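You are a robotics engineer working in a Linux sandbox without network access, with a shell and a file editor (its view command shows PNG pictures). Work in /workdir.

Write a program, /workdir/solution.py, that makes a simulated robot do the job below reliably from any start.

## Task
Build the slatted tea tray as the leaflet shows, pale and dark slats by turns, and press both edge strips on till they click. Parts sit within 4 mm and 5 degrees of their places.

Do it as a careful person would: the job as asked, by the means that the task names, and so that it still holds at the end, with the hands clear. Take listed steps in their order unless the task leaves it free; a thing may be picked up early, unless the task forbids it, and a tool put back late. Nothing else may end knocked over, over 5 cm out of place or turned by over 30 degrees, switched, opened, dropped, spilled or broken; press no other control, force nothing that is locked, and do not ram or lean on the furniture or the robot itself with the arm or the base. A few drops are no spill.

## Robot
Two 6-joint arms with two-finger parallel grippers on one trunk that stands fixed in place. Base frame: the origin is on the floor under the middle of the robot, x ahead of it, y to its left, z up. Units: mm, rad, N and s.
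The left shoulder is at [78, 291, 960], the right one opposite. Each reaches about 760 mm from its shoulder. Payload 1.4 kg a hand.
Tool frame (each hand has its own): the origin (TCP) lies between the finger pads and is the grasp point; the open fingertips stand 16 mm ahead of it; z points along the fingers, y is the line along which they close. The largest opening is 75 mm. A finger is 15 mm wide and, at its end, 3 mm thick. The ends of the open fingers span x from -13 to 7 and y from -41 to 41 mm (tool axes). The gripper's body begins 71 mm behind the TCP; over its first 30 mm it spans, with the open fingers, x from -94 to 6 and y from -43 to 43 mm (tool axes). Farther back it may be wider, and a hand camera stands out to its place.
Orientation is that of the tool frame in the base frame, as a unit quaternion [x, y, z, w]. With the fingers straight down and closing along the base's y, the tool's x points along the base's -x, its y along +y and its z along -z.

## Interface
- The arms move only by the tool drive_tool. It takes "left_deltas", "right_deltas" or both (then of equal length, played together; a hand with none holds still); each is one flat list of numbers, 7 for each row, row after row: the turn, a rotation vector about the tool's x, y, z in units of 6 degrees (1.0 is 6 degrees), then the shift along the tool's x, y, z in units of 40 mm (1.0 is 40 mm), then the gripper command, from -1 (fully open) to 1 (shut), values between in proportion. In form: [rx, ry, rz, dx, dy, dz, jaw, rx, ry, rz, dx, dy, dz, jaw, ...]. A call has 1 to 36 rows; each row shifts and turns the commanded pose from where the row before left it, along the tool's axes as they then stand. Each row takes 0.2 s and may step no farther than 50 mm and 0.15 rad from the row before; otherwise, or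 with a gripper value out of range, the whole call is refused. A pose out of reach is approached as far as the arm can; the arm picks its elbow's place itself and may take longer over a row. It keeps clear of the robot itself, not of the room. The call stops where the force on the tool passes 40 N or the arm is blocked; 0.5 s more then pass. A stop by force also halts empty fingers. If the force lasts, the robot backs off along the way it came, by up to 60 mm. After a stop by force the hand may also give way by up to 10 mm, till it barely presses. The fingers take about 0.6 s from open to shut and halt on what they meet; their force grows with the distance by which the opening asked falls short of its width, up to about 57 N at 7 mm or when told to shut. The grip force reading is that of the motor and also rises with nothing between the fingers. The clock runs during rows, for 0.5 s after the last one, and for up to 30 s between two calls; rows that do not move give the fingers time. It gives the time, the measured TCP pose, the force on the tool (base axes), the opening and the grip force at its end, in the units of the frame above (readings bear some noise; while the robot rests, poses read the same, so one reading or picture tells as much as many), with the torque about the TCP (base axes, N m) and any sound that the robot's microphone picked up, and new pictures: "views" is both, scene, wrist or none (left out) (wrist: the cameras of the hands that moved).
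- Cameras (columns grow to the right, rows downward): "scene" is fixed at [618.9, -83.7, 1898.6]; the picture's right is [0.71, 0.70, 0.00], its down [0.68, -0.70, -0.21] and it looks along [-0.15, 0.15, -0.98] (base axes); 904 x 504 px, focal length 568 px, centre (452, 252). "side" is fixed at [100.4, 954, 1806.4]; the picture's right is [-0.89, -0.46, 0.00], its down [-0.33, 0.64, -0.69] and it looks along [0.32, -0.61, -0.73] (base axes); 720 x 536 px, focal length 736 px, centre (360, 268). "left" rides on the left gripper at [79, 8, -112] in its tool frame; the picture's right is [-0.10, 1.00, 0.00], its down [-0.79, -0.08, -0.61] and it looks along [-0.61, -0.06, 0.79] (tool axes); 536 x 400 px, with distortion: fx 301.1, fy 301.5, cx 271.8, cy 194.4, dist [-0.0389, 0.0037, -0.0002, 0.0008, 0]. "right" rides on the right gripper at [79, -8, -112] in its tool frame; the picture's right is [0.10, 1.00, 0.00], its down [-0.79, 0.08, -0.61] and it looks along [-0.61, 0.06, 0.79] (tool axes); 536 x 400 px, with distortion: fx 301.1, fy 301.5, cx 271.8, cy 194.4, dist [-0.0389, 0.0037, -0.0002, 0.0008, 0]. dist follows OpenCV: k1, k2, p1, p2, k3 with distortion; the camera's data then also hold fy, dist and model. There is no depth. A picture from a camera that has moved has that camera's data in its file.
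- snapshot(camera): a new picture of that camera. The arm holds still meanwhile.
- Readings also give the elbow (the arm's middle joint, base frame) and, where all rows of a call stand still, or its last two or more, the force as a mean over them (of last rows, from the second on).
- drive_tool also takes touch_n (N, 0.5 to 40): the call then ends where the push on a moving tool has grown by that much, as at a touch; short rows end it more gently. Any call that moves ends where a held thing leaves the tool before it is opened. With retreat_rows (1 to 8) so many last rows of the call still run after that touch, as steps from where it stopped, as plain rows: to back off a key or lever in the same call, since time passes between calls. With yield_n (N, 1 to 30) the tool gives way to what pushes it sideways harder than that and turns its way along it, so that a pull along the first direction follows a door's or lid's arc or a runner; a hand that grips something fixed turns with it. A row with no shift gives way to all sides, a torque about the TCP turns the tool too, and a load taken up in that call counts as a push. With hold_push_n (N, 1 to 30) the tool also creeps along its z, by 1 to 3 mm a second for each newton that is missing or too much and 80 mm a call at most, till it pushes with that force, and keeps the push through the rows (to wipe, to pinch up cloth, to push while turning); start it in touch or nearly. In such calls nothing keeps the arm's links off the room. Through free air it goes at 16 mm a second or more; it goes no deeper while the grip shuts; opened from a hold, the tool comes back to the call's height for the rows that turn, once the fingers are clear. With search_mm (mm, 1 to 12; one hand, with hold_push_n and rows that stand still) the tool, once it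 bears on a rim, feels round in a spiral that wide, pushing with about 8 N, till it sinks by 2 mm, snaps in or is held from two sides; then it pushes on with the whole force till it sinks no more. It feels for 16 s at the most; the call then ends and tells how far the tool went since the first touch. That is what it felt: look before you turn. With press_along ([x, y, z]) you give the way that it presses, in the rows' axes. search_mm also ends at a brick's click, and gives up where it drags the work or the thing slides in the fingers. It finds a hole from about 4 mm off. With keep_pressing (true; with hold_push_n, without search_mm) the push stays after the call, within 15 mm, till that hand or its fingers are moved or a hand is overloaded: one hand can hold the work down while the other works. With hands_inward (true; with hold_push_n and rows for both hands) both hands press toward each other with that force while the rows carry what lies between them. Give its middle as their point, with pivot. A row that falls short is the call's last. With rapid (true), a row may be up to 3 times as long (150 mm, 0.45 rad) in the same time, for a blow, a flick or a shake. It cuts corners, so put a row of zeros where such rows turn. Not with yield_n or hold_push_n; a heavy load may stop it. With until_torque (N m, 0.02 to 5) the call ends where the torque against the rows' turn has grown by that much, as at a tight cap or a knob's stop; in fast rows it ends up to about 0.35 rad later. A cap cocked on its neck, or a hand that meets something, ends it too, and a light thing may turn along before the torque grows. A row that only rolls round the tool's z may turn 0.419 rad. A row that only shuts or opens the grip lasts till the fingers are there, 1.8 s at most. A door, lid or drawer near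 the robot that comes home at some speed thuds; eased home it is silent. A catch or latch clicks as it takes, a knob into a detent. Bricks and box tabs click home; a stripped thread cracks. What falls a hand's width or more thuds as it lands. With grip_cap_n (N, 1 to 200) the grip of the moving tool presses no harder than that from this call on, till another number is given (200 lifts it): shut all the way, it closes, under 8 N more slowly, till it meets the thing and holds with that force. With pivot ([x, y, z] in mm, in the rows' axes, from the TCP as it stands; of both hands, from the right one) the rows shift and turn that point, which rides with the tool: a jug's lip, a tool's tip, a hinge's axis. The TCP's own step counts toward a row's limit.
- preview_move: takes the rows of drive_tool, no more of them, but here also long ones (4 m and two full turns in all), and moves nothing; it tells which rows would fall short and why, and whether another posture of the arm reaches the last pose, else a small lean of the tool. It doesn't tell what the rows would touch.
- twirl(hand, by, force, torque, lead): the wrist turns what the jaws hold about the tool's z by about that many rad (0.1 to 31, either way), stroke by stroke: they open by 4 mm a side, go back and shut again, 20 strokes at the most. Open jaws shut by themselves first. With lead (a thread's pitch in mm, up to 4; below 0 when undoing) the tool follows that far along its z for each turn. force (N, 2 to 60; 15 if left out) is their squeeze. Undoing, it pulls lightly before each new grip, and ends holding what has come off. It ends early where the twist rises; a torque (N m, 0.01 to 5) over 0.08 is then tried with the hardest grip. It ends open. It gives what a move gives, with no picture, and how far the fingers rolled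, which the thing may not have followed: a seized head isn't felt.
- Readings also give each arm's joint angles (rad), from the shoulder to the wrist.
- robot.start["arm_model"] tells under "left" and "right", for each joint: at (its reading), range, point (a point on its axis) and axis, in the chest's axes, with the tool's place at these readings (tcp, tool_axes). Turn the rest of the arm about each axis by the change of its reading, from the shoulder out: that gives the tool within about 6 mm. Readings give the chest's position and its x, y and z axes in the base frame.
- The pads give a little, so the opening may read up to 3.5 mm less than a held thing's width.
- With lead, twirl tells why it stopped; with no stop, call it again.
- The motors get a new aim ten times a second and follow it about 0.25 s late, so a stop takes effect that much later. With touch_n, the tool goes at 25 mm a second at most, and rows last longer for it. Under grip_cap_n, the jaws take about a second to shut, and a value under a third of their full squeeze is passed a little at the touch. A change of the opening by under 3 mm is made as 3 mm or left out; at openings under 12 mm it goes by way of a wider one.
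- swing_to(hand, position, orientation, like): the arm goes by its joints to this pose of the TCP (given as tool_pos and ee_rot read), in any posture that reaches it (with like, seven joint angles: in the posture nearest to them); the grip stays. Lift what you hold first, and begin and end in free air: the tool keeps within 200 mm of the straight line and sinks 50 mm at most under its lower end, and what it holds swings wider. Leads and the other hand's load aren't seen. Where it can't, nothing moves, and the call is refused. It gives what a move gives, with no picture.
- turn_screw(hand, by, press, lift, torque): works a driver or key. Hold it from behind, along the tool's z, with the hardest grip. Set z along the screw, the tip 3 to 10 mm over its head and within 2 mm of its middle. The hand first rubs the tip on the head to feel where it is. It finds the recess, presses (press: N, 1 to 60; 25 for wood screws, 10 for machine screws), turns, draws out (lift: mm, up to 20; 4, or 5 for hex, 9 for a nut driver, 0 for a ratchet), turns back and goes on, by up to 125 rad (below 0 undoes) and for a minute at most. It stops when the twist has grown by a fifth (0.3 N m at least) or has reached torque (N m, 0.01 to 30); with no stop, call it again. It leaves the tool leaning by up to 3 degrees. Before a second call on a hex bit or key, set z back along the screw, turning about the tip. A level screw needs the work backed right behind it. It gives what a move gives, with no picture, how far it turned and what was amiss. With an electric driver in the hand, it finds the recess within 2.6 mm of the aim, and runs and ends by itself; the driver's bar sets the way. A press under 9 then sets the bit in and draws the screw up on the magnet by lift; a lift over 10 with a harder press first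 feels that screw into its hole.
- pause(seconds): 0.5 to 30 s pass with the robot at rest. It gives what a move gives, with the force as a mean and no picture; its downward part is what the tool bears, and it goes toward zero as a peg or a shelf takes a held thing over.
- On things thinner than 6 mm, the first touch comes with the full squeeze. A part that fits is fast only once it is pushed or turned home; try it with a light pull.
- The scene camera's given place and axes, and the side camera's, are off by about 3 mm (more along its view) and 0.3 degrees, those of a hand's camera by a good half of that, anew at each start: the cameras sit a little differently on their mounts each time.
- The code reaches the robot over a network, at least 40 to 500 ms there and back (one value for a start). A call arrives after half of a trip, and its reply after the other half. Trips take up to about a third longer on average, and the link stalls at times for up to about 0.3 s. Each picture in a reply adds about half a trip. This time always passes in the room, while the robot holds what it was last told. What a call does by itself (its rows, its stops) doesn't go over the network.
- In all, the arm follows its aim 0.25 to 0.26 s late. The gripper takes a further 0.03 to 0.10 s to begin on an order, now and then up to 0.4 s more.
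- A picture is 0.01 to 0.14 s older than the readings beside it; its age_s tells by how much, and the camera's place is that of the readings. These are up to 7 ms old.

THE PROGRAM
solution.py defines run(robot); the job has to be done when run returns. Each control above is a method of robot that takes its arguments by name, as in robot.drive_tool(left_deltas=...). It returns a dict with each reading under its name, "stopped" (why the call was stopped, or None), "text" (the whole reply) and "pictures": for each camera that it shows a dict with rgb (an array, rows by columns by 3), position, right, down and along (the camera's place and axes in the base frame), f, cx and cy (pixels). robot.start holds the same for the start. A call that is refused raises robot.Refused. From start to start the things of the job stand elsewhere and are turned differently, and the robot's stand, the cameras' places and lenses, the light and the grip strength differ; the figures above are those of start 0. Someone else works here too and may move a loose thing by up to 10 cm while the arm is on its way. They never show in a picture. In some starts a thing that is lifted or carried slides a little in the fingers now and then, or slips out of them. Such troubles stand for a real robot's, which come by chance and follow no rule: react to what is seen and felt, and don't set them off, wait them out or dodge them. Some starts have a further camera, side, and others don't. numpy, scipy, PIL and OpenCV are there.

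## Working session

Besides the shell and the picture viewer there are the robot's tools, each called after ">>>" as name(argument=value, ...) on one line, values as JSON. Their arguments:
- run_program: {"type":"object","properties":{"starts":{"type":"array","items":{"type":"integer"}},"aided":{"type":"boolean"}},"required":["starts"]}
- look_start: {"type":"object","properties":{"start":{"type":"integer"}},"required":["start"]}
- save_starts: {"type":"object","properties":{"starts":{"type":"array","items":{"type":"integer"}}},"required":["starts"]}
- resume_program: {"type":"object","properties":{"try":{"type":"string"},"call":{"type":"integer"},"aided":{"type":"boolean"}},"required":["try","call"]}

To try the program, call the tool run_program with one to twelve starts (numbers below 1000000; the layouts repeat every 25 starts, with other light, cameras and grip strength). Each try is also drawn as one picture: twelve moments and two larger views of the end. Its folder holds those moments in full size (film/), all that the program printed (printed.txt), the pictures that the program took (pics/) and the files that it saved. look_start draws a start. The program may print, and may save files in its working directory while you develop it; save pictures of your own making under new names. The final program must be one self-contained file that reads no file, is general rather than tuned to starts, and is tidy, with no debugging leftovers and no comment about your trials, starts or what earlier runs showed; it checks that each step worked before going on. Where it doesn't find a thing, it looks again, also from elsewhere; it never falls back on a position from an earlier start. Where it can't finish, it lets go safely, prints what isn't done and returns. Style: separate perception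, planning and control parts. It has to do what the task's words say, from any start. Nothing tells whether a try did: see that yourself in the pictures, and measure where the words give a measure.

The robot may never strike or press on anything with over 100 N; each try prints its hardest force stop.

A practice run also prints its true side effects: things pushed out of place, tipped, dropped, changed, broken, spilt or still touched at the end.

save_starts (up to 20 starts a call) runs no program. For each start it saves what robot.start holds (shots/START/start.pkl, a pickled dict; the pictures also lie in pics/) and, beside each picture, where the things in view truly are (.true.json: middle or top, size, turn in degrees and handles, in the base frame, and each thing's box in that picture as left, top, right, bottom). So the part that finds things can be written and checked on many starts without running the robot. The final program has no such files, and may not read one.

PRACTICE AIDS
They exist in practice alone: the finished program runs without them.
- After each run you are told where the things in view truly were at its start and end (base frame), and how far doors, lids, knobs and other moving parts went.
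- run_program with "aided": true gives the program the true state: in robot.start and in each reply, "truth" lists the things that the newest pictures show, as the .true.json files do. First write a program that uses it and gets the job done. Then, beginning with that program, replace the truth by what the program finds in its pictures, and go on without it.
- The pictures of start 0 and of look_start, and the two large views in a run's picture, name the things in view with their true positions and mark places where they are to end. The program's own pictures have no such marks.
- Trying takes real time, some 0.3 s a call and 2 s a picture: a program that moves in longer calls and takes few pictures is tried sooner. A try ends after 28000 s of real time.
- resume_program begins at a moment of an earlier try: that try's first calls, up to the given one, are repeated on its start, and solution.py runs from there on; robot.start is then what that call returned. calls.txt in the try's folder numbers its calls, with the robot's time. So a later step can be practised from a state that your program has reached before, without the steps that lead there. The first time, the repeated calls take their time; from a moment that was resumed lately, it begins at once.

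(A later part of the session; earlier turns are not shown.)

>>> save_starts(starts=[1000,2101,3202,4303,5404,60505,70606,80707,90808,100909,211010,311111,411212,511313,611414,711515,811616,911717,999998,123456])

```text
shots/1000: start.pkl, pics/000_scene.true.json, pics/000_right.true.json, pics/000_left.true.json, pics/000_side.true.json
shots/2101: start.pkl, pics/000_scene.true.json, pics/000_right.true.json, pics/000_left.true.json, pics/000_side.true.json
shots/3202: start.pkl, pics/000_scene.true.json, pics/000_right.true.json, pics/000_left.true.json, pics/000_side.true.json
shots/4303: start.pkl, pics/000_scene.true.json, pics/000_right.true.json, pics/000_left.true.json, pics/000_side.true.json
shots/5404: start.pkl, pics/000_scene.true.json, pics/000_right.true.json, pics/000_left.true.json, pics/000_side.true.json
shots/60505: start.pkl, pics/000_scene.true.json, pics/000_right.true.json, pics/000_left.true.json, pics/000_side.true.json
shots/70606: start.pkl, pics/000_scene.true.json, pics/000_right.true.json, pics/000_left.true.json, pics/000_side.true.json
shots/80707: start.pkl, pics/000_scene.true.json, pics/000_right.true.json, pics/000_left.true.json, pics/000_side.true.json
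shots/90808: start.pkl, pics/000_scene.true.json, pics/000_right.true.json, pics/000_left.true.json, pics/000_side.true.json
shots/100909: start.pkl, pics/000_scene.true.json, pics/000_right.true.json, pics/000_left.true.json, pics/000_side.true.json
shots/211010: start.pkl, pics/000_scene.true.json, pics/000_right.true.json, pics/000_left.true.json, pics/000_side.true.json
shots/311111: start.pkl, pics/000_scene.true.json, pics/000_right.true.json, pics/000_left.true.json, pics/000_side.true.json
shots/411212: start.pkl, pics/000_scene.true.json, pics/000_right.true.json, pics/000_left.true.json, pics/000_side.true.json
shots/511313: start.pkl, pics/000_scene.true.json, pics/000_right.true.json, pics/000_left.true.json, pics/000_side.true.json
shots/611414: start.pkl, pics/000_scene.true.json, pics/000_right.true.json, pics/000_left.true.json, pics/000_side.true.json
shots/711515: start.pkl, pics/000_scene.true.json, pics/000_right.true.json, pics/000_left.true.json, pics/000_side.true.json
shots/811616: start.pkl, pics/000_scene.true.json, pics/000_right.true.json, pics/000_left.true.json, pics/000_side.true.json
shots/911717: start.pkl, pics/000_scene.true.json, pics/000_right.true.json, pics/000_left.true.json, pics/000_side.true.json
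shots/999998: start.pkl, pics/000_scene.true.json, pics/000_right.true.json, pics/000_left.true.json, pics/000_side.true.json
shots/123456: start.pkl, pics/000_scene.true.json, pics/000_right.true.json, pics/000_left.true.json, pics/000_side.true.json
```

```bash
cd /workdir && cat > dev/noside.py <<'EOF'
_run2=run
class _NoSide:
    def __init__(s,r):
        s.r=r; s.Refused=r.Refused
        s.start=dict(r.start); s.start['pictures']={k:v for k,v in r.start['pictures'].items() if k!='side'}
    def __getattr__(s,n): return getattr(s.r,n)
def run(robot):
    _run2(_NoSide(robot))
EOF
dev/b dev/noside.py; cat src/d_survey.py | sed -n 1,260p
```

```text
2449 lines


# ======================================================================================
# Perception: finding parts, and free room, in a picture of the whole table
# ======================================================================================

CELL = 3.0
GRID = np.stack(np.meshgrid(np.arange(220, 920, CELL), np.arange(-680, 760, CELL), indexing="ij"), axis=-1)


def cells_of(points):
    """Row and column in the table's grid."""
    cells = np.rint((np.asarray(points)[..., :2] - GRID[0, 0]) / CELL).astype(int)
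    return tuple(np.moveaxis(np.clip(cells, 0, np.array(GRID.shape[:2]) - 1), -1, 0))


def fill_hull(points):
    mask = np.zeros(GRID.shape[:2], np.uint8)
    corners = np.rint((points[:, 1::-1] - GRID[0, 0, ::-1]) / CELL * 16).astype(np.int32)
    return cv2.fillConvexPoly(mask, cv2.convexHull(corners), 1, shift=4) > 0


def distance_inside(mask):
    """How far each cell lies from the mask's border, in mm."""
    return (cv2.distanceTransform(mask.astype(np.uint8), cv2.DIST_L2, 5) - 0.5) * CELL


def grown(mask, margin):
    return distance_inside(~mask) <= margin


def ramp(values, low, high):
    return np.clip((values - low) / (high - low), 0, 1)


def template(size, yaw, smear):
    """Averaging kernels for a rectangle's inside, surround and ends. Its height smears it sideways."""
    half = np.ceil((np.hypot(*size[:2]) / 2 + np.linalg.norm(smear) + 20) / CELL)
    cells = np.dstack(np.mgrid[-half:half + 1, -half:half + 1]) * CELL
    beyond = np.array([np.abs((cells + share * smear) @ rotation((0, 0, yaw))[:2, :2]) - size[:2] / 2
                       for share in (-0.5, 0, 0.5)])
    outside = beyond.max(axis=-1).min(axis=0)
    kernels = (ramp(outside, 0.5, -2.5) * ramp(outside, -30, -27), ramp(outside, 1.5, 4.5) * ramp(outside, 11, 8),
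               ramp(outside, 4, 7) * ramp(outside, 20, 17) * ramp(beyond[1, ..., 1], 0.5, -2.5))
    return [(kernel / kernel.sum()).astype(np.float32) for kernel in kernels]


class TopView:
    """A picture laid out on the table's grid and sorted into materials."""

    LEAST_SCORE = 0.6

    def __init__(self, view):
        self.view = view
        cells = np.dstack([GRID, np.full(GRID.shape[:2], TABLE_Z)])
        self.open = view.cast(cells.reshape(-1, 3), [])[0].reshape(GRID.shape[:2]) > 0.98
        self.table_colour = self._table_colour()
        self.bare = self.materials(0.0)[TABLE] > 0.5

    def _colours(self, height):
        pixels = self.view.project(np.dstack([GRID, np.full(GRID.shape[:2], TABLE_Z + height)]))
        return self.view.colours(pixels) + 4.0, self.view.contains(pixels) & self.open

    def _table_colour(self):
        """The bare table's colour in each cell, as the light falls."""
        colours, seen = self._colours(0.0)
        logs = np.log(colours)
        middle = seen & (np.abs(GRID - (520, 30)) < (210, 480)).all(axis=-1)
        if middle.sum() < 500:
            return COLOURS[TABLE]
        usual = np.median(logs[middle & (logs[..., 2] >= np.percentile(logs[middle][:, 2], 45))], axis=0)
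        x, y = ((GRID - GRID[middle].mean(axis=0)) / 400).transpose(2, 0, 1)
        terms, light = np.stack([np.ones_like(x), x, y, y * y], axis=-1), 0.0
        for tolerance in (0.25, 0.15, 0.12):
            miss = logs - usual - light
            alike = middle & (np.maximum(np.abs(miss[..., 1]), 2.5 * np.abs(miss[..., 0] - miss[..., 2])) < tolerance)
            known = terms[alike]
            light = terms @ np.linalg.solve(known.T @ known + 5 * np.eye(4), known.T @ (logs[alike] - usual))
        return np.exp(usual + np.clip(light, -0.5, 0.5))

    def materials(self, height):
        """For each material, how much each cell looks like it at this height over the table."""
        colours, seen = self._colours(height)
        red, light, blue = np.log(colours / self.table_colour).astype(np.float32).transpose(2, 0, 1)
        redder, yellower = cv2.medianBlur(red - light, 3), cv2.medianBlur(light - blue, 3)
        dim = seen * ramp(light, -0.25, -0.45)
        brown = dim * ramp(redder, 0.04, 0.1) * ramp(redder - yellower, 0.0, 0.07)
        return {TABLE: seen * ramp(light, -0.6, -0.45) * ramp(np.abs(yellower - 0.02), 0.085, 0.055)
                * ramp(redder, 0.09, 0.05),
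                PALE: seen * ramp(yellower, 0.08, 0.18) * ramp(yellower - redder, -0.03, 0.04),
                DARK: brown * ramp(redder, 0.14, 0.24), WALNUT: brown,
                BLACK: dim * ramp(yellower, 0.0, -0.05) * ramp(redder, 0.06, 0.02)}

    def silhouette(self, body, height):
        """The cells that a body covers in the picture."""
        origin = self.view.node.pose[:3, 3]
        corners = [solid.corners for solid in body.shape.solids if solid.material != BRASS]
        rays = transform(body.pose, np.vstack(corners)) - origin
        return fill_hull(origin + rays * ((TABLE_Z + height - origin[2]) / np.minimum(rays[:, 2:], -1.0)))

    def shows_gone(self, body):
        """Whether there is bare table where the body should show."""
        return distance_inside(self.silhouette(body, 0.0) & self.bare).max() > 7

    def table_top(self):
        """The cells within the table's outline."""
        core = distance_inside(self.bare) > 8
        _, labels, stats, _ = cv2.connectedComponentsWithStats(core.astype(np.uint8))
        pieces = np.flatnonzero(stats[1:, cv2.CC_STAT_AREA] > 0.15 * stats[1:, cv2.CC_STAT_AREA].max()) + 1
        return np.pad(fill_hull(GRID[self.bare & grown(np.isin(labels, pieces), 12)])[1:-1, 1:-1], 1)

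    def find(self, kind, count, known, table, materials):
        """The likeliest poses for so many parts of a kind, away from the bodies already known."""
        height = min(kind.size[2], WALL_Z)
        maps = self.materials(height / 2)
        taken = np.zeros(GRID.shape[:2], bool)
        for body in known:
            taken |= self.silhouette(body, height / 2)
        alike = (np.max([maps[material] for material in materials], axis=0) * ~taken).astype(np.float32)
        inside = alike + np.float32(0.4) * taken
        around = (np.maximum(maps[TABLE], 0.7 * taken) * table + 0.7 * ~table * (1 - inside)).astype(np.float32)
        sight = np.array([520, 30, TABLE_Z]) - self.view.node.pose[:3, 3]
        smear = sight[:2] / sight[2] * height * (height > 30)
        yaws = np.linspace(0, np.pi, int(kind.size[0] / 4), endpoint=False)
        scores = np.array([sum(weight * cv2.filter2D(image, -1, kernel) for weight, image, kernel in
                               zip((1, 1, -0.6), (inside, around, alike * table), template(kind.size, yaw, smear))) - 1
                           for yaw in yaws])
        scores *= distance_inside(table) > 6
        found = []
        while len(found) < count and scores.max() > self.LEAST_SCORE:
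            turn, row, column = np.unravel_index(scores.argmax(), scores.shape)
            found.append(flat_pose(*GRID[row, column], TABLE_Z, yaws[turn]))
            scores *= ~grown(fill_hull(transform(found[-1], kind.shape.bounds.corners)), 9)
        return found
```

>>> run_program(starts=[50,52,57,67,70,72,45,42])

```text
start 50: the program ran to its end; ended at 901 s after 569 calls; force stops 0; side effects: none; picture: runs/037_start50/film.png
truly, at the start (base frame, mm): tea tray frame middle [542.0, 103.0, 775.0], turned -89.0 degrees; drip pan middle [523.0, 425.0, 751.0], turned -3.0 degrees; notched bearer middle [515.0, 328.0, 750.0], turned 0.0 degrees; notched bearer middle [509.0, 292.0, 750.0], turned 2.0 degrees; pale slat middle [351.0, -231.0, 746.0], turned -102.0 degrees; dark slat middle [557.0, -184.0, 746.0], turned -90.0 degrees; pale slat middle [409.0, -201.0, 746.0], turned -92.0 degrees; dark slat middle [615.0, -160.0, 746.0], turned -98.0 degrees; pale slat middle [456.0, -192.0, 746.0], turned -90.0 degrees; dark slat middle [744.0, -114.0, 746.0], turned 33.0 degrees; pale slat middle [511.0, -203.0, 746.0], turned -92.0 degrees; edge strip middle [342.0, 90.0, 746.0], turned -94.0 degrees; edge strip middle [405.0, 98.0, 746.0], turned -90.0 degrees
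truly, at the end (base frame, mm): tea tray frame middle [428.0, 99.0, 775.0], turned -90.0 degrees; drip pan middle [428.0, 99.0, 763.0], turned -90.0 degrees; notched bearer middle [388.0, 99.0, 786.0], turned -90.0 degrees; notched bearer middle [468.0, 99.0, 786.0], turned -90.0 degrees; pale slat middle [427.0, -12.0, 794.0], turned 180.0 degrees; dark slat middle [426.0, 25.0, 794.0], turned 180.0 degrees; pale slat middle [428.0, 210.0, 794.0], turned -1.0 degrees; dark slat middle [426.0, 99.0, 794.0], turned 180.0 degrees; pale slat middle [427.0, 62.0, 794.0], turned 180.0 degrees; dark slat middle [427.0, 173.0, 794.0], turned 0.0 degrees; pale slat middle [428.0, 136.0, 794.0], turned -180.0 degrees; edge strip middle [352.0, 99.0, 807.0], turned -90.0 degrees; edge strip middle [504.0, 99.0, 807.0], turned -90.0 degrees; short upright middle [457.0, 580.0, 790.0], turned -90.0 degrees; short upright middle [457.0, 640.0, 790.0], turned -90.0 degrees; tall upright middle [553.0, 580.0, 826.0], turned -90.0 degrees
The tray is built.
END cpu 93 wall 876 12 seated 2 clicked

start 52: the program ran to its end; ended at 1214 s after 695 calls; force stops 0; side effects: none; picture: runs/037_start52/film.png
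truly, at the start (base frame, mm): tea tray frame middle [573.0, 84.0, 775.0], turned -91.0 degrees; drip pan middle [450.0, 453.0, 751.0], turned -3.0 degrees; notched bearer middle [480.0, 325.0, 750.0], turned 2.0 degrees; notched bearer middle [516.0, 283.0, 750.0], turned -1.0 degrees; pale slat middle [349.0, -180.0, 746.0], turned -77.0 degrees; dark slat middle [551.0, -177.0, 746.0], turned -92.0 degrees; pale slat middle [407.0, -188.0, 746.0], turned -89.0 degrees; dark slat middle [601.0, -172.0, 746.0], turned -97.0 degrees; pale slat middle [458.0, -255.0, 746.0], turned 83.0 degrees; dark slat middle [759.0, -190.0, 746.0], turned 59.0 degrees; pale slat middle [507.0, -180.0, 746.0], turned -91.0 degrees; edge strip middle [333.0, 128.0, 746.0], turned 91.0 degrees; edge strip middle [430.0, 57.0, 746.0], turned -95.0 degrees
truly, at the end (base frame, mm): tea tray frame middle [424.0, 61.0, 775.0], turned -89.0 degrees; drip pan middle [424.0, 61.0, 763.0], turned -90.0 degrees; notched bearer middle [464.0, 62.0, 786.0], turned -89.0 degrees; notched bearer middle [384.0, 61.0, 786.0], turned -89.0 degrees; pale slat middle [426.0, -49.0, 794.0], turned 1.0 degrees; dark slat middle [424.0, -12.0, 794.0], turned -179.0 degrees; pale slat middle [424.0, 24.0, 794.0], turned -180.0 degrees; dark slat middle [423.0, 61.0, 794.0], turned -179.0 degrees; pale slat middle [424.0, 98.0, 794.0], turned 1.0 degrees; dark slat middle [423.0, 135.0, 794.0], turned 1.0 degrees; pale slat middle [423.0, 172.0, 794.0], turned -179.0 degrees; edge strip middle [500.0, 62.0, 807.0], turned 91.0 degrees; edge strip middle [348.0, 60.0, 807.0], turned -89.0 degrees; short upright middle [457.0, 580.0, 790.0], turned -90.0 degrees; short upright middle [457.0, 640.0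, 790.0], turned -90.0 degrees; short upright middle [457.0, 700.0, 790.0], turned -90.0 degrees
Setback: left arm: the edge strip slipped out
Setback: right arm: out of reach
Setback: left arm: the edge strip slipped out
The tray is built.
END cpu 112 wall 1056 12 seated 2 clicked

start 57: the program ran to its end; ended at 1334 s after 704 calls; force stops 0; side effects: none; picture: runs/037_start57/film.png
truly, at the start (base frame, mm): tea tray frame middle [550.0, -53.0, 775.0], turned -89.0 degrees; drip pan middle [481.0, 280.0, 751.0], turned 4.0 degrees; notched bearer middle [518.0, 169.0, 750.0], turned 1.0 degrees; notched bearer middle [468.0, 130.0, 750.0], turned 0.0 degrees; pale slat middle [363.0, -339.0, 746.0], turned -89.0 degrees; dark slat middle [559.0, -329.0, 746.0], turned -89.0 degrees; pale slat middle [411.0, -311.0, 746.0], turned -91.0 degrees; dark slat middle [633.0, -323.0, 746.0], turned -95.0 degrees; pale slat middle [459.0, -353.0, 746.0], turned -87.0 degrees; dark slat middle [719.0, -287.0, 746.0], turned 99.0 degrees; pale slat middle [515.0, -353.0, 746.0], turned -89.0 degrees; edge strip middle [349.0, -51.0, 746.0], turned -87.0 degrees; edge strip middle [421.0, -67.0, 746.0], turned -90.0 degrees
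truly, at the end (base frame, mm): tea tray frame middle [430.0, -47.0, 775.0], turned -90.0 degrees; drip pan middle [432.0, -47.0, 763.0], turned -90.0 degrees; notched bearer middle [390.0, -47.0, 786.0], turned -90.0 degrees; notched bearer middle [470.0, -47.0, 786.0], turned -90.0 degrees; pale slat middle [429.0, -10.0, 794.0], turned 0.0 degrees; dark slat middle [430.0, -47.0, 794.0], turned 180.0 degrees; pale slat middle [429.0, -84.0, 794.0], turned 0.0 degrees; dark slat middle [429.0, 27.0, 794.0], turned 179.0 degrees; pale slat middle [429.0, 64.0, 794.0], turned -1.0 degrees; dark slat middle [429.0, -121.0, 794.0], turned 180.0 degrees; pale slat middle [428.0, -158.0, 794.0], turned 0.0 degrees; edge strip middle [354.0, -47.0, 807.0], turned -90.0 degrees; edge strip middle [506.0, -48.0, 807.0], turned -90.0 degrees; short upright middle [457.0, 490.0, 790.0], turned -90.0 degrees; short upright middle [457.0, 550.0, 790.0], turned -90.0 degrees; short upright middle [457.0, 430.0, 790.0], turned -90.0 degrees
Setback: left arm: the bearer slipped out
The tray is built.
END cpu 107 wall 1208 12 seated 2 clicked

start 67: the program ran to its end; ended at 1089 s after 655 calls; force stops 0; side effects: none; picture: runs/037_start67/film.png
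truly, at the start (base frame, mm): tea tray frame middle [569.0, -87.0, 775.0], turned -93.0 degrees; drip pan middle [487.0, 303.0, 751.0], turned 1.0 degrees; notched bearer middle [461.0, 187.0, 750.0], turned -3.0 degrees; notched bearer middle [529.0, 136.0, 750.0], turned 2.0 degrees; pale slat middle [348.0, -353.0, 746.0], turned -88.0 degrees; dark slat middle [580.0, -343.0, 746.0], turned -97.0 degrees; pale slat middle [404.0, -346.0, 746.0], turned -86.0 degrees; dark slat middle [637.0, -331.0, 746.0], turned 88.0 degrees; pale slat middle [457.0, -334.0, 746.0], turned -90.0 degrees; dark slat middle [782.0, -374.0, 746.0], turned 21.0 degrees; pale slat middle [499.0, -336.0, 746.0], turned -88.0 degrees; edge strip middle [348.0, -77.0, 746.0], turned -88.0 degrees; edge strip middle [420.0, -50.0, 746.0], turned -83.0 degrees
truly, at the end (base frame, mm): tea tray frame middle [429.0, -50.0, 775.0], turned -90.0 degrees; drip pan middle [431.0, -51.0, 763.0], turned -90.0 degrees; notched bearer middle [388.0, -51.0, 786.0], turned -90.0 degrees; notched bearer middle [469.0, -51.0, 786.0], turned -90.0 degrees; pale slat middle [429.0, -14.0, 794.0], turned 0.0 degrees; dark slat middle [428.0, 24.0, 794.0], turned 180.0 degrees; pale slat middle [429.0, -161.0, 794.0], turned 0.0 degrees; dark slat middle [428.0, -125.0, 794.0], turned 180.0 degrees; pale slat middle [428.0, -87.0, 794.0], turned 0.0 degrees; dark slat middle [428.0, -50.0, 794.0], turned 0.0 degrees; pale slat middle [428.0, 60.0, 794.0], turned 0.0 degrees; edge strip middle [505.0, -51.0, 807.0], turned -90.0 degrees; edge strip middle [353.0, -50.0, 807.0], turned -90.0 degrees; short upright middle [457.0, 490.0, 790.0], turned -90.0 degrees; short upright middle [457.0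, 550.0, 790.0], turned -90.0 degrees; short upright middle [457.0, 430.0, 790.0], turned -90.0 degrees
The tray is built.
END cpu 95 wall 1005 12 seated 2 clicked

start 70: the program ran to its end; ended at 1123 s after 693 calls; force stops 0; side effects: none; picture: runs/037_start70/film.png
truly, at the start (base frame, mm): tea tray frame middle [643.0, 108.0, 775.0], turned -93.0 degrees; drip pan middle [544.0, 447.0, 751.0], turned 3.0 degrees; notched bearer middle [506.0, 338.0, 750.0], turned 0.0 degrees; notched bearer middle [513.0, 294.0, 750.0], turned -4.0 degrees; pale slat middle [383.0, -209.0, 746.0], turned -93.0 degrees; dark slat middle [579.0, -210.0, 746.0], turned -106.0 degrees; pale slat middle [462.0, -214.0, 746.0], turned -88.0 degrees; dark slat middle [688.0, -171.0, 746.0], turned -96.0 degrees; pale slat middle [507.0, -184.0, 746.0], turned -90.0 degrees; dark slat middle [770.0, -226.0, 746.0], turned 93.0 degrees; pale slat middle [563.0, -85.0, 746.0], turned 2.0 degrees; edge strip middle [389.0, 73.0, 746.0], turned -88.0 degrees; edge strip middle [463.0, 95.0, 746.0], turned -89.0 degrees
truly, at the end (base frame, mm): tea tray frame middle [449.0, 100.0, 775.0], turned -90.0 degrees; drip pan middle [447.0, 100.0, 763.0], turned -90.0 degrees; notched bearer middle [489.0, 100.0, 786.0], turned -90.0 degrees; notched bearer middle [409.0, 101.0, 786.0], turned -90.0 degrees; pale slat middle [448.0, -11.0, 794.0], turned 179.0 degrees; dark slat middle [450.0, 26.0, 794.0], turned -180.0 degrees; pale slat middle [448.0, 63.0, 794.0], turned 180.0 degrees; dark slat middle [448.0, 100.0, 794.0], turned 180.0 degrees; pale slat middle [449.0, 137.0, 794.0], turned 180.0 degrees; dark slat middle [448.0, 174.0,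 794.0], turned 180.0 degrees; pale slat middle [449.0, 211.0, 794.0], turned -1.0 degrees; edge strip middle [525.0, 100.0, 807.0], turned -90.0 degrees; edge strip middle [373.0, 100.0, 807.0], turned -90.0 degrees; short upright middle [507.0, 580.0, 790.0], turned -90.0 degrees; short upright middle [507.0, 640.0, 790.0], turned -90.0 degrees; short upright middle [507.0, 700.0, 790.0], turned -90.0 degrees
The tray is built.
END cpu 107 wall 1003 12 seated 2 clicked

start 72: the program ran to its end; ended at 923 s after 576 calls; force stops 0; side effects: none; picture: runs/037_start72/film.png
truly, at the start (base frame, mm): tea tray frame middle [572.0, 61.0, 775.0], turned -90.0 degrees; drip pan middle [462.0, 394.0, 751.0], turned 5.0 degrees; notched bearer middle [521.0, 287.0, 750.0], turned -1.0 degrees; notched bearer middle [529.0, 242.0, 750.0], turned 2.0 degrees; pale slat middle [333.0, -220.0, 746.0], turned -97.0 degrees; dark slat middle [554.0, -219.0, 746.0], turned -88.0 degrees; pale slat middle [397.0, -255.0, 746.0], turned -84.0 degrees; dark slat middle [645.0, -155.0, 746.0], turned 140.0 degrees; pale slat middle [454.0, -230.0, 746.0], turned -93.0 degrees; dark slat middle [795.0, -273.0, 746.0], turned 83.0 degrees; pale slat middle [500.0, -255.0, 746.0], turned 87.0 degrees; edge strip middle [337.0, 33.0, 746.0], turned -94.0 degrees; edge strip middle [421.0, 17.0, 746.0], turned -101.0 degrees
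truly, at the end (base frame, mm): tea tray frame middle [432.0, 52.0, 775.0], turned -89.0 degrees; drip pan middle [433.0, 51.0, 763.0], turned -89.0 degrees; notched bearer middle [472.0, 53.0, 786.0], turned -89.0 degrees; notched bearer middle [392.0, 50.0, 786.0], turned -89.0 degrees; pale slat middle [431.0, 14.0, 794.0], turned -179.0 degrees; dark slat middle [432.0, -23.0, 794.0], turned 1.0 degrees; pale slat middle [433.0, -60.0, 794.0], turned 1.0 degrees; dark slat middle [431.0, 52.0, 794.0], turned -179.0 degrees; pale slat middle [430.0, 88.0, 794.0], turned -178.0 degrees; dark slat middle [796.0, -240.0, 746.0], turned 74.0 degrees; pale slat middle [429.0, 162.0, 794.0], turned 1.0 degrees; edge strip middle [491.0, 423.0, 746.0], turned 0.0 degrees; edge strip middle [513.0, 353.0, 746.0], turned 0.0 degrees; short upright middle [457.0, 530.0, 790.0], turned -90.0 degrees; short upright middle [457.0, 590.0, 790.0], turned -90.0 degrees; short upright middle [457.0, 650.0, 790.0], turned -90.0 degrees
Setback: the dark slat is not where it was
Setback: the dark slat is not where it was
Setback: the dark slat is not where it was
Setback: the dark slat is not where it was
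Setback: the dark slat is not where it was
Setback: the dark slat is not where it was
Setback: the dark slat is not where it was
Not done: 1 x dark slat not in place; 2 x edge strip not in place
END cpu 96 wall 872 9 seated 0 clicked

start 45: the program ran to its end; ended at 1063 s after 682 calls; force stops 0; side effects: none; picture: runs/037_start45/film.png
truly, at the start (base frame, mm): tea tray frame middle [643.0, 108.0, 775.0], turned -93.0 degrees; drip pan middle [544.0, 447.0, 751.0], turned 3.0 degrees; notched bearer middle [506.0, 338.0, 750.0], turned 0.0 degrees; notched bearer middle [513.0, 294.0, 750.0], turned -4.0 degrees; pale slat middle [383.0, -209.0, 746.0], turned -93.0 degrees; dark slat middle [579.0, -210.0, 746.0], turned -106.0 degrees; pale slat middle [462.0, -214.0, 746.0], turned -88.0 degrees; dark slat middle [688.0, -171.0, 746.0], turned -96.0 degrees; pale slat middle [507.0, -184.0, 746.0], turned -90.0 degrees; dark slat middle [770.0, -226.0, 746.0], turned 93.0 degrees; pale slat middle [563.0, -85.0, 746.0], turned 2.0 degrees; edge strip middle [389.0, 73.0, 746.0], turned -88.0 degrees; edge strip middle [463.0, 95.0, 746.0], turned -89.0 degrees
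truly, at the end (base frame, mm): tea tray frame middle [451.0, 97.0, 775.0], turned -89.0 degrees; drip pan middle [452.0, 97.0, 763.0], turned -89.0 degrees; notched bearer middle [491.0, 97.0, 786.0], turned -89.0 degrees; notched bearer middle [410.0, 96.0, 786.0], turned -89.0 degrees; pale slat middle [451.0, -14.0, 794.0], turned -179.0 degrees; dark slat middle [451.0, 23.0, 794.0], turned -179.0 degrees; pale slat middle [451.0, 60.0, 794.0], turned -179.0 degrees; dark slat middle [450.0, 97.0, 794.0], turned -179.0 degrees; pale slat middle [449.0, 134.0, 794.0], turned -179.0 degrees; dark slat middle [448.0, 171.0, 794.0], turned -179.0 degrees; pale slat middle [449.0, 208.0, 794.0], turned 1.0 degrees; edge strip middle [527.0, 99.0, 807.0], turned -89.0 degrees; edge strip middle [375.0, 96.0, 807.0], turned -89.0 degrees; short upright middle [507.0, 580.0, 790.0], turned -90.0 degrees; short upright middle [507.0, 640.0, 790.0], turned -90.0 degrees; short upright middle [507.0, 700.0, 790.0], turned -90.0 degrees
The tray is built.
END cpu 108 wall 964 12 seated 2 clicked

start 42: the program ran to its end; ended at 950 s after 618 calls; force stops 0; side effects: none; picture: runs/037_start42/film.png
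truly, at the start (base frame, mm): tea tray frame middle [569.0, -87.0, 775.0], turned -93.0 degrees; drip pan middle [487.0, 303.0, 751.0], turned 1.0 degrees; notched bearer middle [461.0, 187.0, 750.0], turned -3.0 degrees; notched bearer middle [529.0, 136.0, 750.0], turned 2.0 degrees; pale slat middle [348.0, -353.0, 746.0], turned -88.0 degrees; dark slat middle [580.0, -343.0, 746.0], turned -97.0 degrees; pale slat middle [404.0, -346.0, 746.0], turned -86.0 degrees; dark slat middle [637.0, -331.0, 746.0], turned 88.0 degrees; pale slat middle [457.0, -334.0, 746.0], turned -90.0 degrees; dark slat middle [782.0, -374.0, 746.0], turned 21.0 degrees; pale slat middle [499.0, -336.0, 746.0], turned -88.0 degrees; edge strip middle [348.0, -77.0, 746.0], turned -88.0 degrees; edge strip middle [420.0, -50.0, 746.0], turned -83.0 degrees; short upright middle [457.0, 430.0, 790.0], turned -90.0 degrees; short upright middle [457.0, 490.0, 790.0], turned -90.0 degrees; short upright middle [457.0, 550.0, 790.0], turned -90.0 degrees
truly, at the end (base frame, mm): tea tray frame middle [425.0, -46.0, 775.0], turned -90.0 degrees; drip pan middle [423.0, -46.0, 763.0], turned -90.0 degrees; notched bearer middle [384.0, -46.0, 786.0], turned -90.0 degrees; notched bearer middle [465.0, -45.0, 786.0], turned -90.0 degrees; pale slat middle [424.0, -83.0, 794.0], turned 0.0 degrees; dark slat middle [424.0, 29.0, 794.0], turned -180.0 degrees; pale slat middle [424.0, -157.0, 794.0], turned 1.0 degrees; dark slat middle [424.0, -45.0, 794.0], turned -179.0 degrees; pale slat middle [426.0, -9.0, 794.0], turned 0.0 degrees; dark slat middle [424.0, -120.0, 794.0], turned 0.0 degrees; pale slat middle [425.0, 65.0, 794.0], turned 0.0 degrees; edge strip middle [349.0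, -46.0, 807.0], turned -90.0 degrees; edge strip middle [501.0, -46.0, 807.0], turned -90.0 degrees; short upright middle [457.0, 490.0, 790.0], turned -90.0 degrees; short upright middle [457.0, 550.0, 790.0], turned -90.0 degrees; short upright middle [457.0, 430.0, 790.0], turned -90.0 degrees
Setback: right arm: the edge strip slipped out
The tray is built.
END cpu 90 wall 916 12 seated 2 clicked
```

```bash
cd /workdir && grep -n "hook\|push\|MISHAP\|SURVEY\|carry_out" runs/037_start72/trace.txt | cut -c1-330 | tail -40; echo; tail -60 runs/037_start72/trace.txt | cut -c1-220
```

```text
262: 413.2 #282  carry_out pale slat(328.1 -226.3 740.0|81.8) right off0 p10 open42 ->(429.6 8.8 788.5|1.1) pl1 c0.0/0.0
292: 459.3 #312  carry_out pale slat(450.4 -236.6 740.0|-92.5) right off7 p20 open42 ->(428.4 82.7 788.4|1.0) pl2 c0.0/0.0
326: 512.7 #346  carry_out pale slat(497.5 -261.5 740.0|86.7) right off0 p15 open42 ->(382.0 -158.0 740.0|-15.0) plNone c0.0/0.0
351: 550.5 #368  carry_out pale slat(383.6 -157.1 740.0|-14.5) left off0 p25 open42 ->(426.9 156.8 788.5|1.1) pl3 c0.0/0.0
385: 609.7 #401  carry_out dark slat(551.8 -224.7 740.0|-87.9) right off0 p10 open42 ->(430.4 -28.4 788.6|1.0) pl0 c0.0/0.0
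416: 658.5 #432  carry_out dark slat(642.9 -161.4 739.9|-39.9) right off58 p32 open42 ->(382.0 -158.0 740.0|-15.0) plNone c2.5/0.0
441: 689.4 #454  carry_out dark slat(383.9 -155.8 740.0|-15.3) right off0 p15 open42 ->(429.5 45.3 788.6|1.0) pl1 c0.0/0.0
473: 729.8 #486  hook dark slat(792.2 -280.2 740.0|83.1)
474: 729.8 #486   push right [ 766.7 -361.7  753. ] [-85.6   7.9  57.7] by [-22.4  50.2  -0. ] c8.0
490: 764.5 #501    SURVEY frame(429.1 45.8 740.3|91.0) seated edge strip(509.5 347.8 739.9|-0.4) edge strip(488.1 417.6 740.0|0.4) seated seated seated seated seated seated seated dark slat(793.6 -263.5 740.0|79.2) seated
491: 764.5 #501  hook dark slat(793.6 -263.5 740.0|79.2)
492: 764.5 #501   push right [ 762.9 -344.3  753.7] [-85.    7.1  54.7] by [-19.   51.6   0. ] c7.7
505: 793.1 #513    SURVEY frame(429.1 45.8 740.3|91.0) seated edge strip(509.5 347.8 739.9|-0.4) edge strip(488.1 417.6 740.0|0.4) seated seated seated seated seated seated seated dark slat(787.9 -268.2 740.0|74.4) seated
506: 793.1 #513  hook dark slat(787.9 -268.2 740.0|74.4)
507: 793.1 #513   push right [ 782.1 -324.1  752.3] [-81.7   8.9  60.6] by [-59.6   6.8   0. ] c4.8
511: 801.6 #518   MISHAP the dark slat is not where it was
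519: 812.1 #524    SURVEY frame(429.1 45.8 740.3|91.0) seated edge strip(509.5 347.8 739.9|-0.4) edge strip(488.1 417.6 740.0|0.4) seated seated seated seated seated seated seated dark slat(787.9 -268.2 740.0|74.4) seated
520: 812.1 #524  hook dark slat(787.9 -268.2 740.0|74.4)
521: 812.1 #524   push right [ 782.1 -324.1  752.3] [-81.7   8.9  60.6] by [-59.6   6.8   0. ] c4.9
525: 820.6 #527   MISHAP the dark slat is not where it was
533: 830.8 #533    SURVEY frame(429.1 45.8 740.3|91.0) seated edge strip(509.5 347.8 739.9|-0.4) edge strip(488.1 417.6 740.0|0.4) seated seated seated seated seated seated seated dark slat(787.9 -268.2 740.0|74.4) seated
534: 830.8 #533  hook dark slat(787.9 -268.2 740.0|74.4)
535: 830.8 #533   push right [ 782.1 -324.1  752.3] [-81.7   8.9  60.6] by [-59.6   6.8   0. ] c4.9
539: 839.5 #537   MISHAP the dark slat is not where it was
547: 849.8 #543    SURVEY frame(429.1 45.8 740.3|91.0) seated edge strip(509.5 347.8 739.9|-0.4) edge strip(488.1 417.6 740.0|0.4) seated seated seated seated seated seated seated dark slat(787.9 -268.2 740.0|74.4) seated
548: 849.8 #543  hook dark slat(787.9 -268.2 740.0|74.4)
549: 849.8 #543   push right [ 782.1 -324.1  752.3] [-81.7   8.9  60.6] by [-59.6   6.8   0. ] c4.9
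553: 858.5 #546   MISHAP the dark slat is not where it was
561: 868.5 #552    SURVEY frame(429.1 45.8 740.3|91.0) seated edge strip(509.5 347.8 739.9|-0.4) edge strip(488.1 417.6 740.0|0.4) seated seated seated seated seated seated seated dark slat(787.9 -268.2 740.0|74.4) seated
562: 868.5 #552  hook dark slat(787.9 -268.2 740.0|74.4)
563: 868.5 #552   push right [ 782.1 -324.1  752.3] [-81.7   8.9  60.6] by [-59.6   6.8   0. ] c4.9
567: 877.1 #555   MISHAP the dark slat is not where it was
575: 887.2 #561    SURVEY frame(429.1 45.8 740.3|91.0) seated edge strip(509.5 347.8 739.9|-0.4) edge strip(488.1 417.6 740.0|0.4) seated seated seated seated seated seated seated dark slat(787.9 -268.2 740.0|74.4) seated
576: 887.2 #561  hook dark slat(787.9 -268.2 740.0|74.4)
577: 887.2 #561   push right [ 782.1 -324.1  752.3] [-81.7   8.9  60.6] by [-59.6   6.8   0. ] c4.9
581: 895.6 #565   MISHAP the dark slat is not where it was
590: 907.4 #572    SURVEY frame(429.1 45.8 740.3|91.0) seated edge strip(509.5 347.8 739.9|-0.4) edge strip(488.1 417.6 740.0|0.4) seated seated seated seated seated seated seated dark slat(787.9 -268.2 740.0|74.4) seated
591: 907.4 #572  hook dark slat(787.9 -268.2 740.0|74.4)
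592: 907.4 #572   push right [ 782.1 -324.1  752.3] [-81.7   8.9  60.6] by [-59.6   6.8   0. ] c4.9
596: 915.8 #575   MISHAP the dark slat is not where it was

 839.5 #537   LOOK 100 ok r[ 0.   0.1 -0.2][0. 0. 0.] M50 da50
 839.5 #537   MISHAP the dark slat is not where it was
 839.5 #537  recover
 840.8 #538   . l [186.3 510.9 991.9] e [ 1.4 -0.9  0.3] [ 0.  0. -0.] F [0.  1.5 0. ] o74.6 
 841.6 #539   . l [187.5 510.1 991.7] e [ 1.1 -0.8 -0.3] [-0.  -0.2 -0. ] F [0.4 1.6 0.6] o74.6 
 842.5 #540   . r [ 786.2 -329.4  845.9] e [ 2.  -0.4  3.2] [ 0.1 -0.2  0.1] F [-8.1  1.1  1.1] o0.0 
 843.4 #541   . r [ 789.3 -329.9  850.8] e [ 3.  -1.3  5. ] [-0.  -0.1  0. ] F [14.6 -2.1 -2.7] o0.0 
 843.4 #541   survey
 849.8 #542    . r [ 183.  -521.2  991.6] e [ 5.3 -0.5  2.1] [ 0.1 -0.1 -0.1] F [ 1.7 -1.6  0. ] o0.0 
 849.8 #543    SURVEY frame(429.1 45.8 740.3|91.0) seated edge strip(509.5 347.8 739.9|-0.4) edge strip(488.1 417.6 740.0|0.4) seated seated seated seated seated seated seated dark slat(787.9 -268.2 740.0|74.4) seated
 849.8 #543  hook dark slat(787.9 -268.2 740.0|74.4)
 849.8 #543   push right [ 782.1 -324.1  752.3] [-81.7   8.9  60.6] by [-59.6   6.8   0. ] c4.9
 858.5 #544   . r [ 783.8 -329.2  840.6] e [ 1.9 -1.6  3.4] [-0.   0.   0.2] F [-2.8  1.2  0.9] o0.0 
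 858.5 #545   LOOK 101 ok r[ 0.   0.2 -0.3][0. 0. 0.] M53 da53
 858.5 #546   LOOK 102 ok r[ 0.   0.  -0.2][0. 0. 0.] M53 da53
 858.5 #546   MISHAP the dark slat is not where it was
 858.5 #546  recover
 859.7 #547   . l [189.2 508.8 991.9] e [ 1.7 -1.3  0.2] [-0.2  0.   0. ] F [0.4 2.  0.1] o74.6 
 860.5 #548   . l [189.9 505.8 992.5] e [ 0.6 -2.9  0.7] [-0.2  0.1 -0.1] F [-2.  -1.6 -1.3] o74.6 
 861.3 #549   . r [ 786.8 -329.1  843.2] e [ 2.9 -0.4  2.8] [ 0.2 -0.3  0.2] F [-9.9  1.1  1.3] o0.0 
 862.1 #550   . r [ 789.  -329.6  846. ] e [ 2.1 -1.1  2.8] [-0.1 -0.1 -0. ] F [-4.5  0.4  1.4] o0.0 
 862.1 #550   survey
 868.5 #551    . r [ 184.2 -520.6  991.5] e [ 6.  -0.2  1.8] [ 0.1 -0.1 -0.3] F [ 0.8 -1.4  0.3] o0.0 
 868.5 #552    SURVEY frame(429.1 45.8 740.3|91.0) seated edge strip(509.5 347.8 739.9|-0.4) edge strip(488.1 417.6 740.0|0.4) seated seated seated seated seated seated seated dark slat(787.9 -268.2 740.0|74.4) seated
 868.5 #552  hook dark slat(787.9 -268.2 740.0|74.4)
 868.5 #552   push right [ 782.1 -324.1  752.3] [-81.7   8.9  60.6] by [-59.6   6.8   0. ] c4.9
 877.1 #553   . r [ 784.6 -329.6  839.9] e [ 2.6 -2.   2.7] [-0.2  0.2  0.1] F [-6.1  0.9  0.4] o0.0 
 877.1 #554   LOOK 103 ok r[ 0.   0.3 -0.4][-0.  0.  0.] M52 da52
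 877.1 #555   LOOK 104 ok r[ 0.   0.1 -0.2][0. 0. 0.] M52 da52
 877.1 #555   MISHAP the dark slat is not where it was
 877.1 #555  recover
 878.3 #556   . l [190.9 504.2 992.5] e [ 1.  -1.5  0. ] [-0.2  0.1  0. ] F [-0.1  1.8  0.4] o74.6 
 879.2 #557   . l [192.1 501.8 992.6] e [ 1.1 -2.3  0.2] [-0.2  0.1 -0.1] F [-1.3 -1.5 -1.6] o74.6 
 880.0 #558   . r [ 787.3 -329.7  842.4] e [ 2.6 -0.6  2.5] [ 0.1 -0.1  0.1] F [-10.    1.2   0.4] o0.0 
 880.8 #559   . r [ 789.9 -330.1  844.7] e [2.5 0.  2.4] [-0.1  0.1 -0. ] F [-6.7  0.2  1.6] o0.0  room8/6 q [-6.6 81.4  0.  30.9  7.2 85.7 86. ]
 880.8 #559   survey
 887.2 #560    . r [ 184.6 -521.2  992.1] e [ 6.2 -0.9  2.5] [ 0.   0.1 -0. ] F [-2.1  2.7 -1.8] o0.0 
 887.2 #561    SURVEY frame(429.1 45.8 740.3|91.0) seated edge strip(509.5 347.8 739.9|-0.4) edge strip(488.1 417.6 740.0|0.4) seated seated seated seated seated seated seated dark slat(787.9 -268.2 740.0|74.4) seated
 887.2 #561  hook dark slat(787.9 -268.2 740.0|74.4)
 887.2 #561   push right [ 782.1 -324.1  752.3] [-81.7   8.9  60.6] by [-59.6   6.8   0. ] c4.9
 895.6 #562   . r [ 785.1 -329.7  842.6] e [ 3.  -2.   5.4] [ 0.1 -0.  -0. ] F [ 3.7 -0.1  0.4] o0.0 
 895.6 #563   LOOK 105 ok r[ 0.   0.2 -0.2][0. 0. 0.] M52 da52
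 895.6 #565   LOOK 106 ok r[ 0.   0.2 -0.2][0. 0. 0.] M52 da52
 895.6 #565   MISHAP the dark slat is not where it was
 895.6 #565  recover
 896.9 #566   . l [192.8 500.1 993.1] e [ 0.7 -1.7  0.5] [-0.2  0.1  0. ] F [-0.9  0.1 -1.3] o74.6  room7/7 q [-54.5   2.1   0.   98.8  78.3  92.2   5.4]
 897.7 #567   . l [194.2 499.3 992.7] e [ 1.3 -0.8 -0.4] [ 0.1 -0.1 -0. ] F [ 0.5  1.4 -0.5] o74.6 
 898.6 #568   . r [ 788.8 -330.1  843.9] e [ 3.3 -2.1  3.1] [ 0.2 -0.1  0. ] F [-16.7   2.4   1.8] o0.0 
 899.4 #569   . r [ 790.8 -330.5  846.5] e [ 1.9 -0.9  2.7] [ 0. -0.  0.] F [-16.    2.2   2.3] o0.0  room7/5 q [-6.8 81.7  0.  29.8  7.9 85.6 86.2]
 899.4 #569   survey
 901.0 #570    . l [179.2 515.7 991.4] e [ 0.9 -4.5  1.5] [-0.5  0.5  0.2] F [ 0.1 -1.8  0.3] o74.6 
 907.4 #571    . r [ 183.5 -521.8  991.7] e [ 5.8 -1.2  1.9] [-0.1 -0.   0.3] F [-0.1 -1.5  2.3] o0.0 
 907.4 #572    SURVEY frame(429.1 45.8 740.3|91.0) seated edge strip(509.5 347.8 739.9|-0.4) edge strip(488.1 417.6 740.0|0.4) seated seated seated seated seated seated seated dark slat(787.9 -268.2 740.0|74.4) seated
 907.4 #572  hook dark slat(787.9 -268.2 740.0|74.4)
 907.4 #572   push right [ 782.1 -324.1  752.3] [-81.7   8.9  60.6] by [-59.6   6.8   0. ] c4.9
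 915.8 #573   . r [ 785.2 -328.3  841.4] e [ 3.2 -0.7  4.1] [-0. -0. -0.] F [0.8 0.  0.3] o0.0 
 915.8 #574   LOOK 107 ok r[ 0.   0.  -0.1][0. 0. 0.] M53 da53
 915.8 #575   LOOK 108 ok r[ 0.   0.1 -0.1][0. 0. 0.] M53 da53
 915.8 #575   MISHAP the dark slat is not where it was
 922.6 #576  . r [ 184.6 -519.7  991.6] e [6.  0.5 1.7] [-0.1 -0.1 -0.2] F [ 0.2 -1.7  1.2] o0.0 
```

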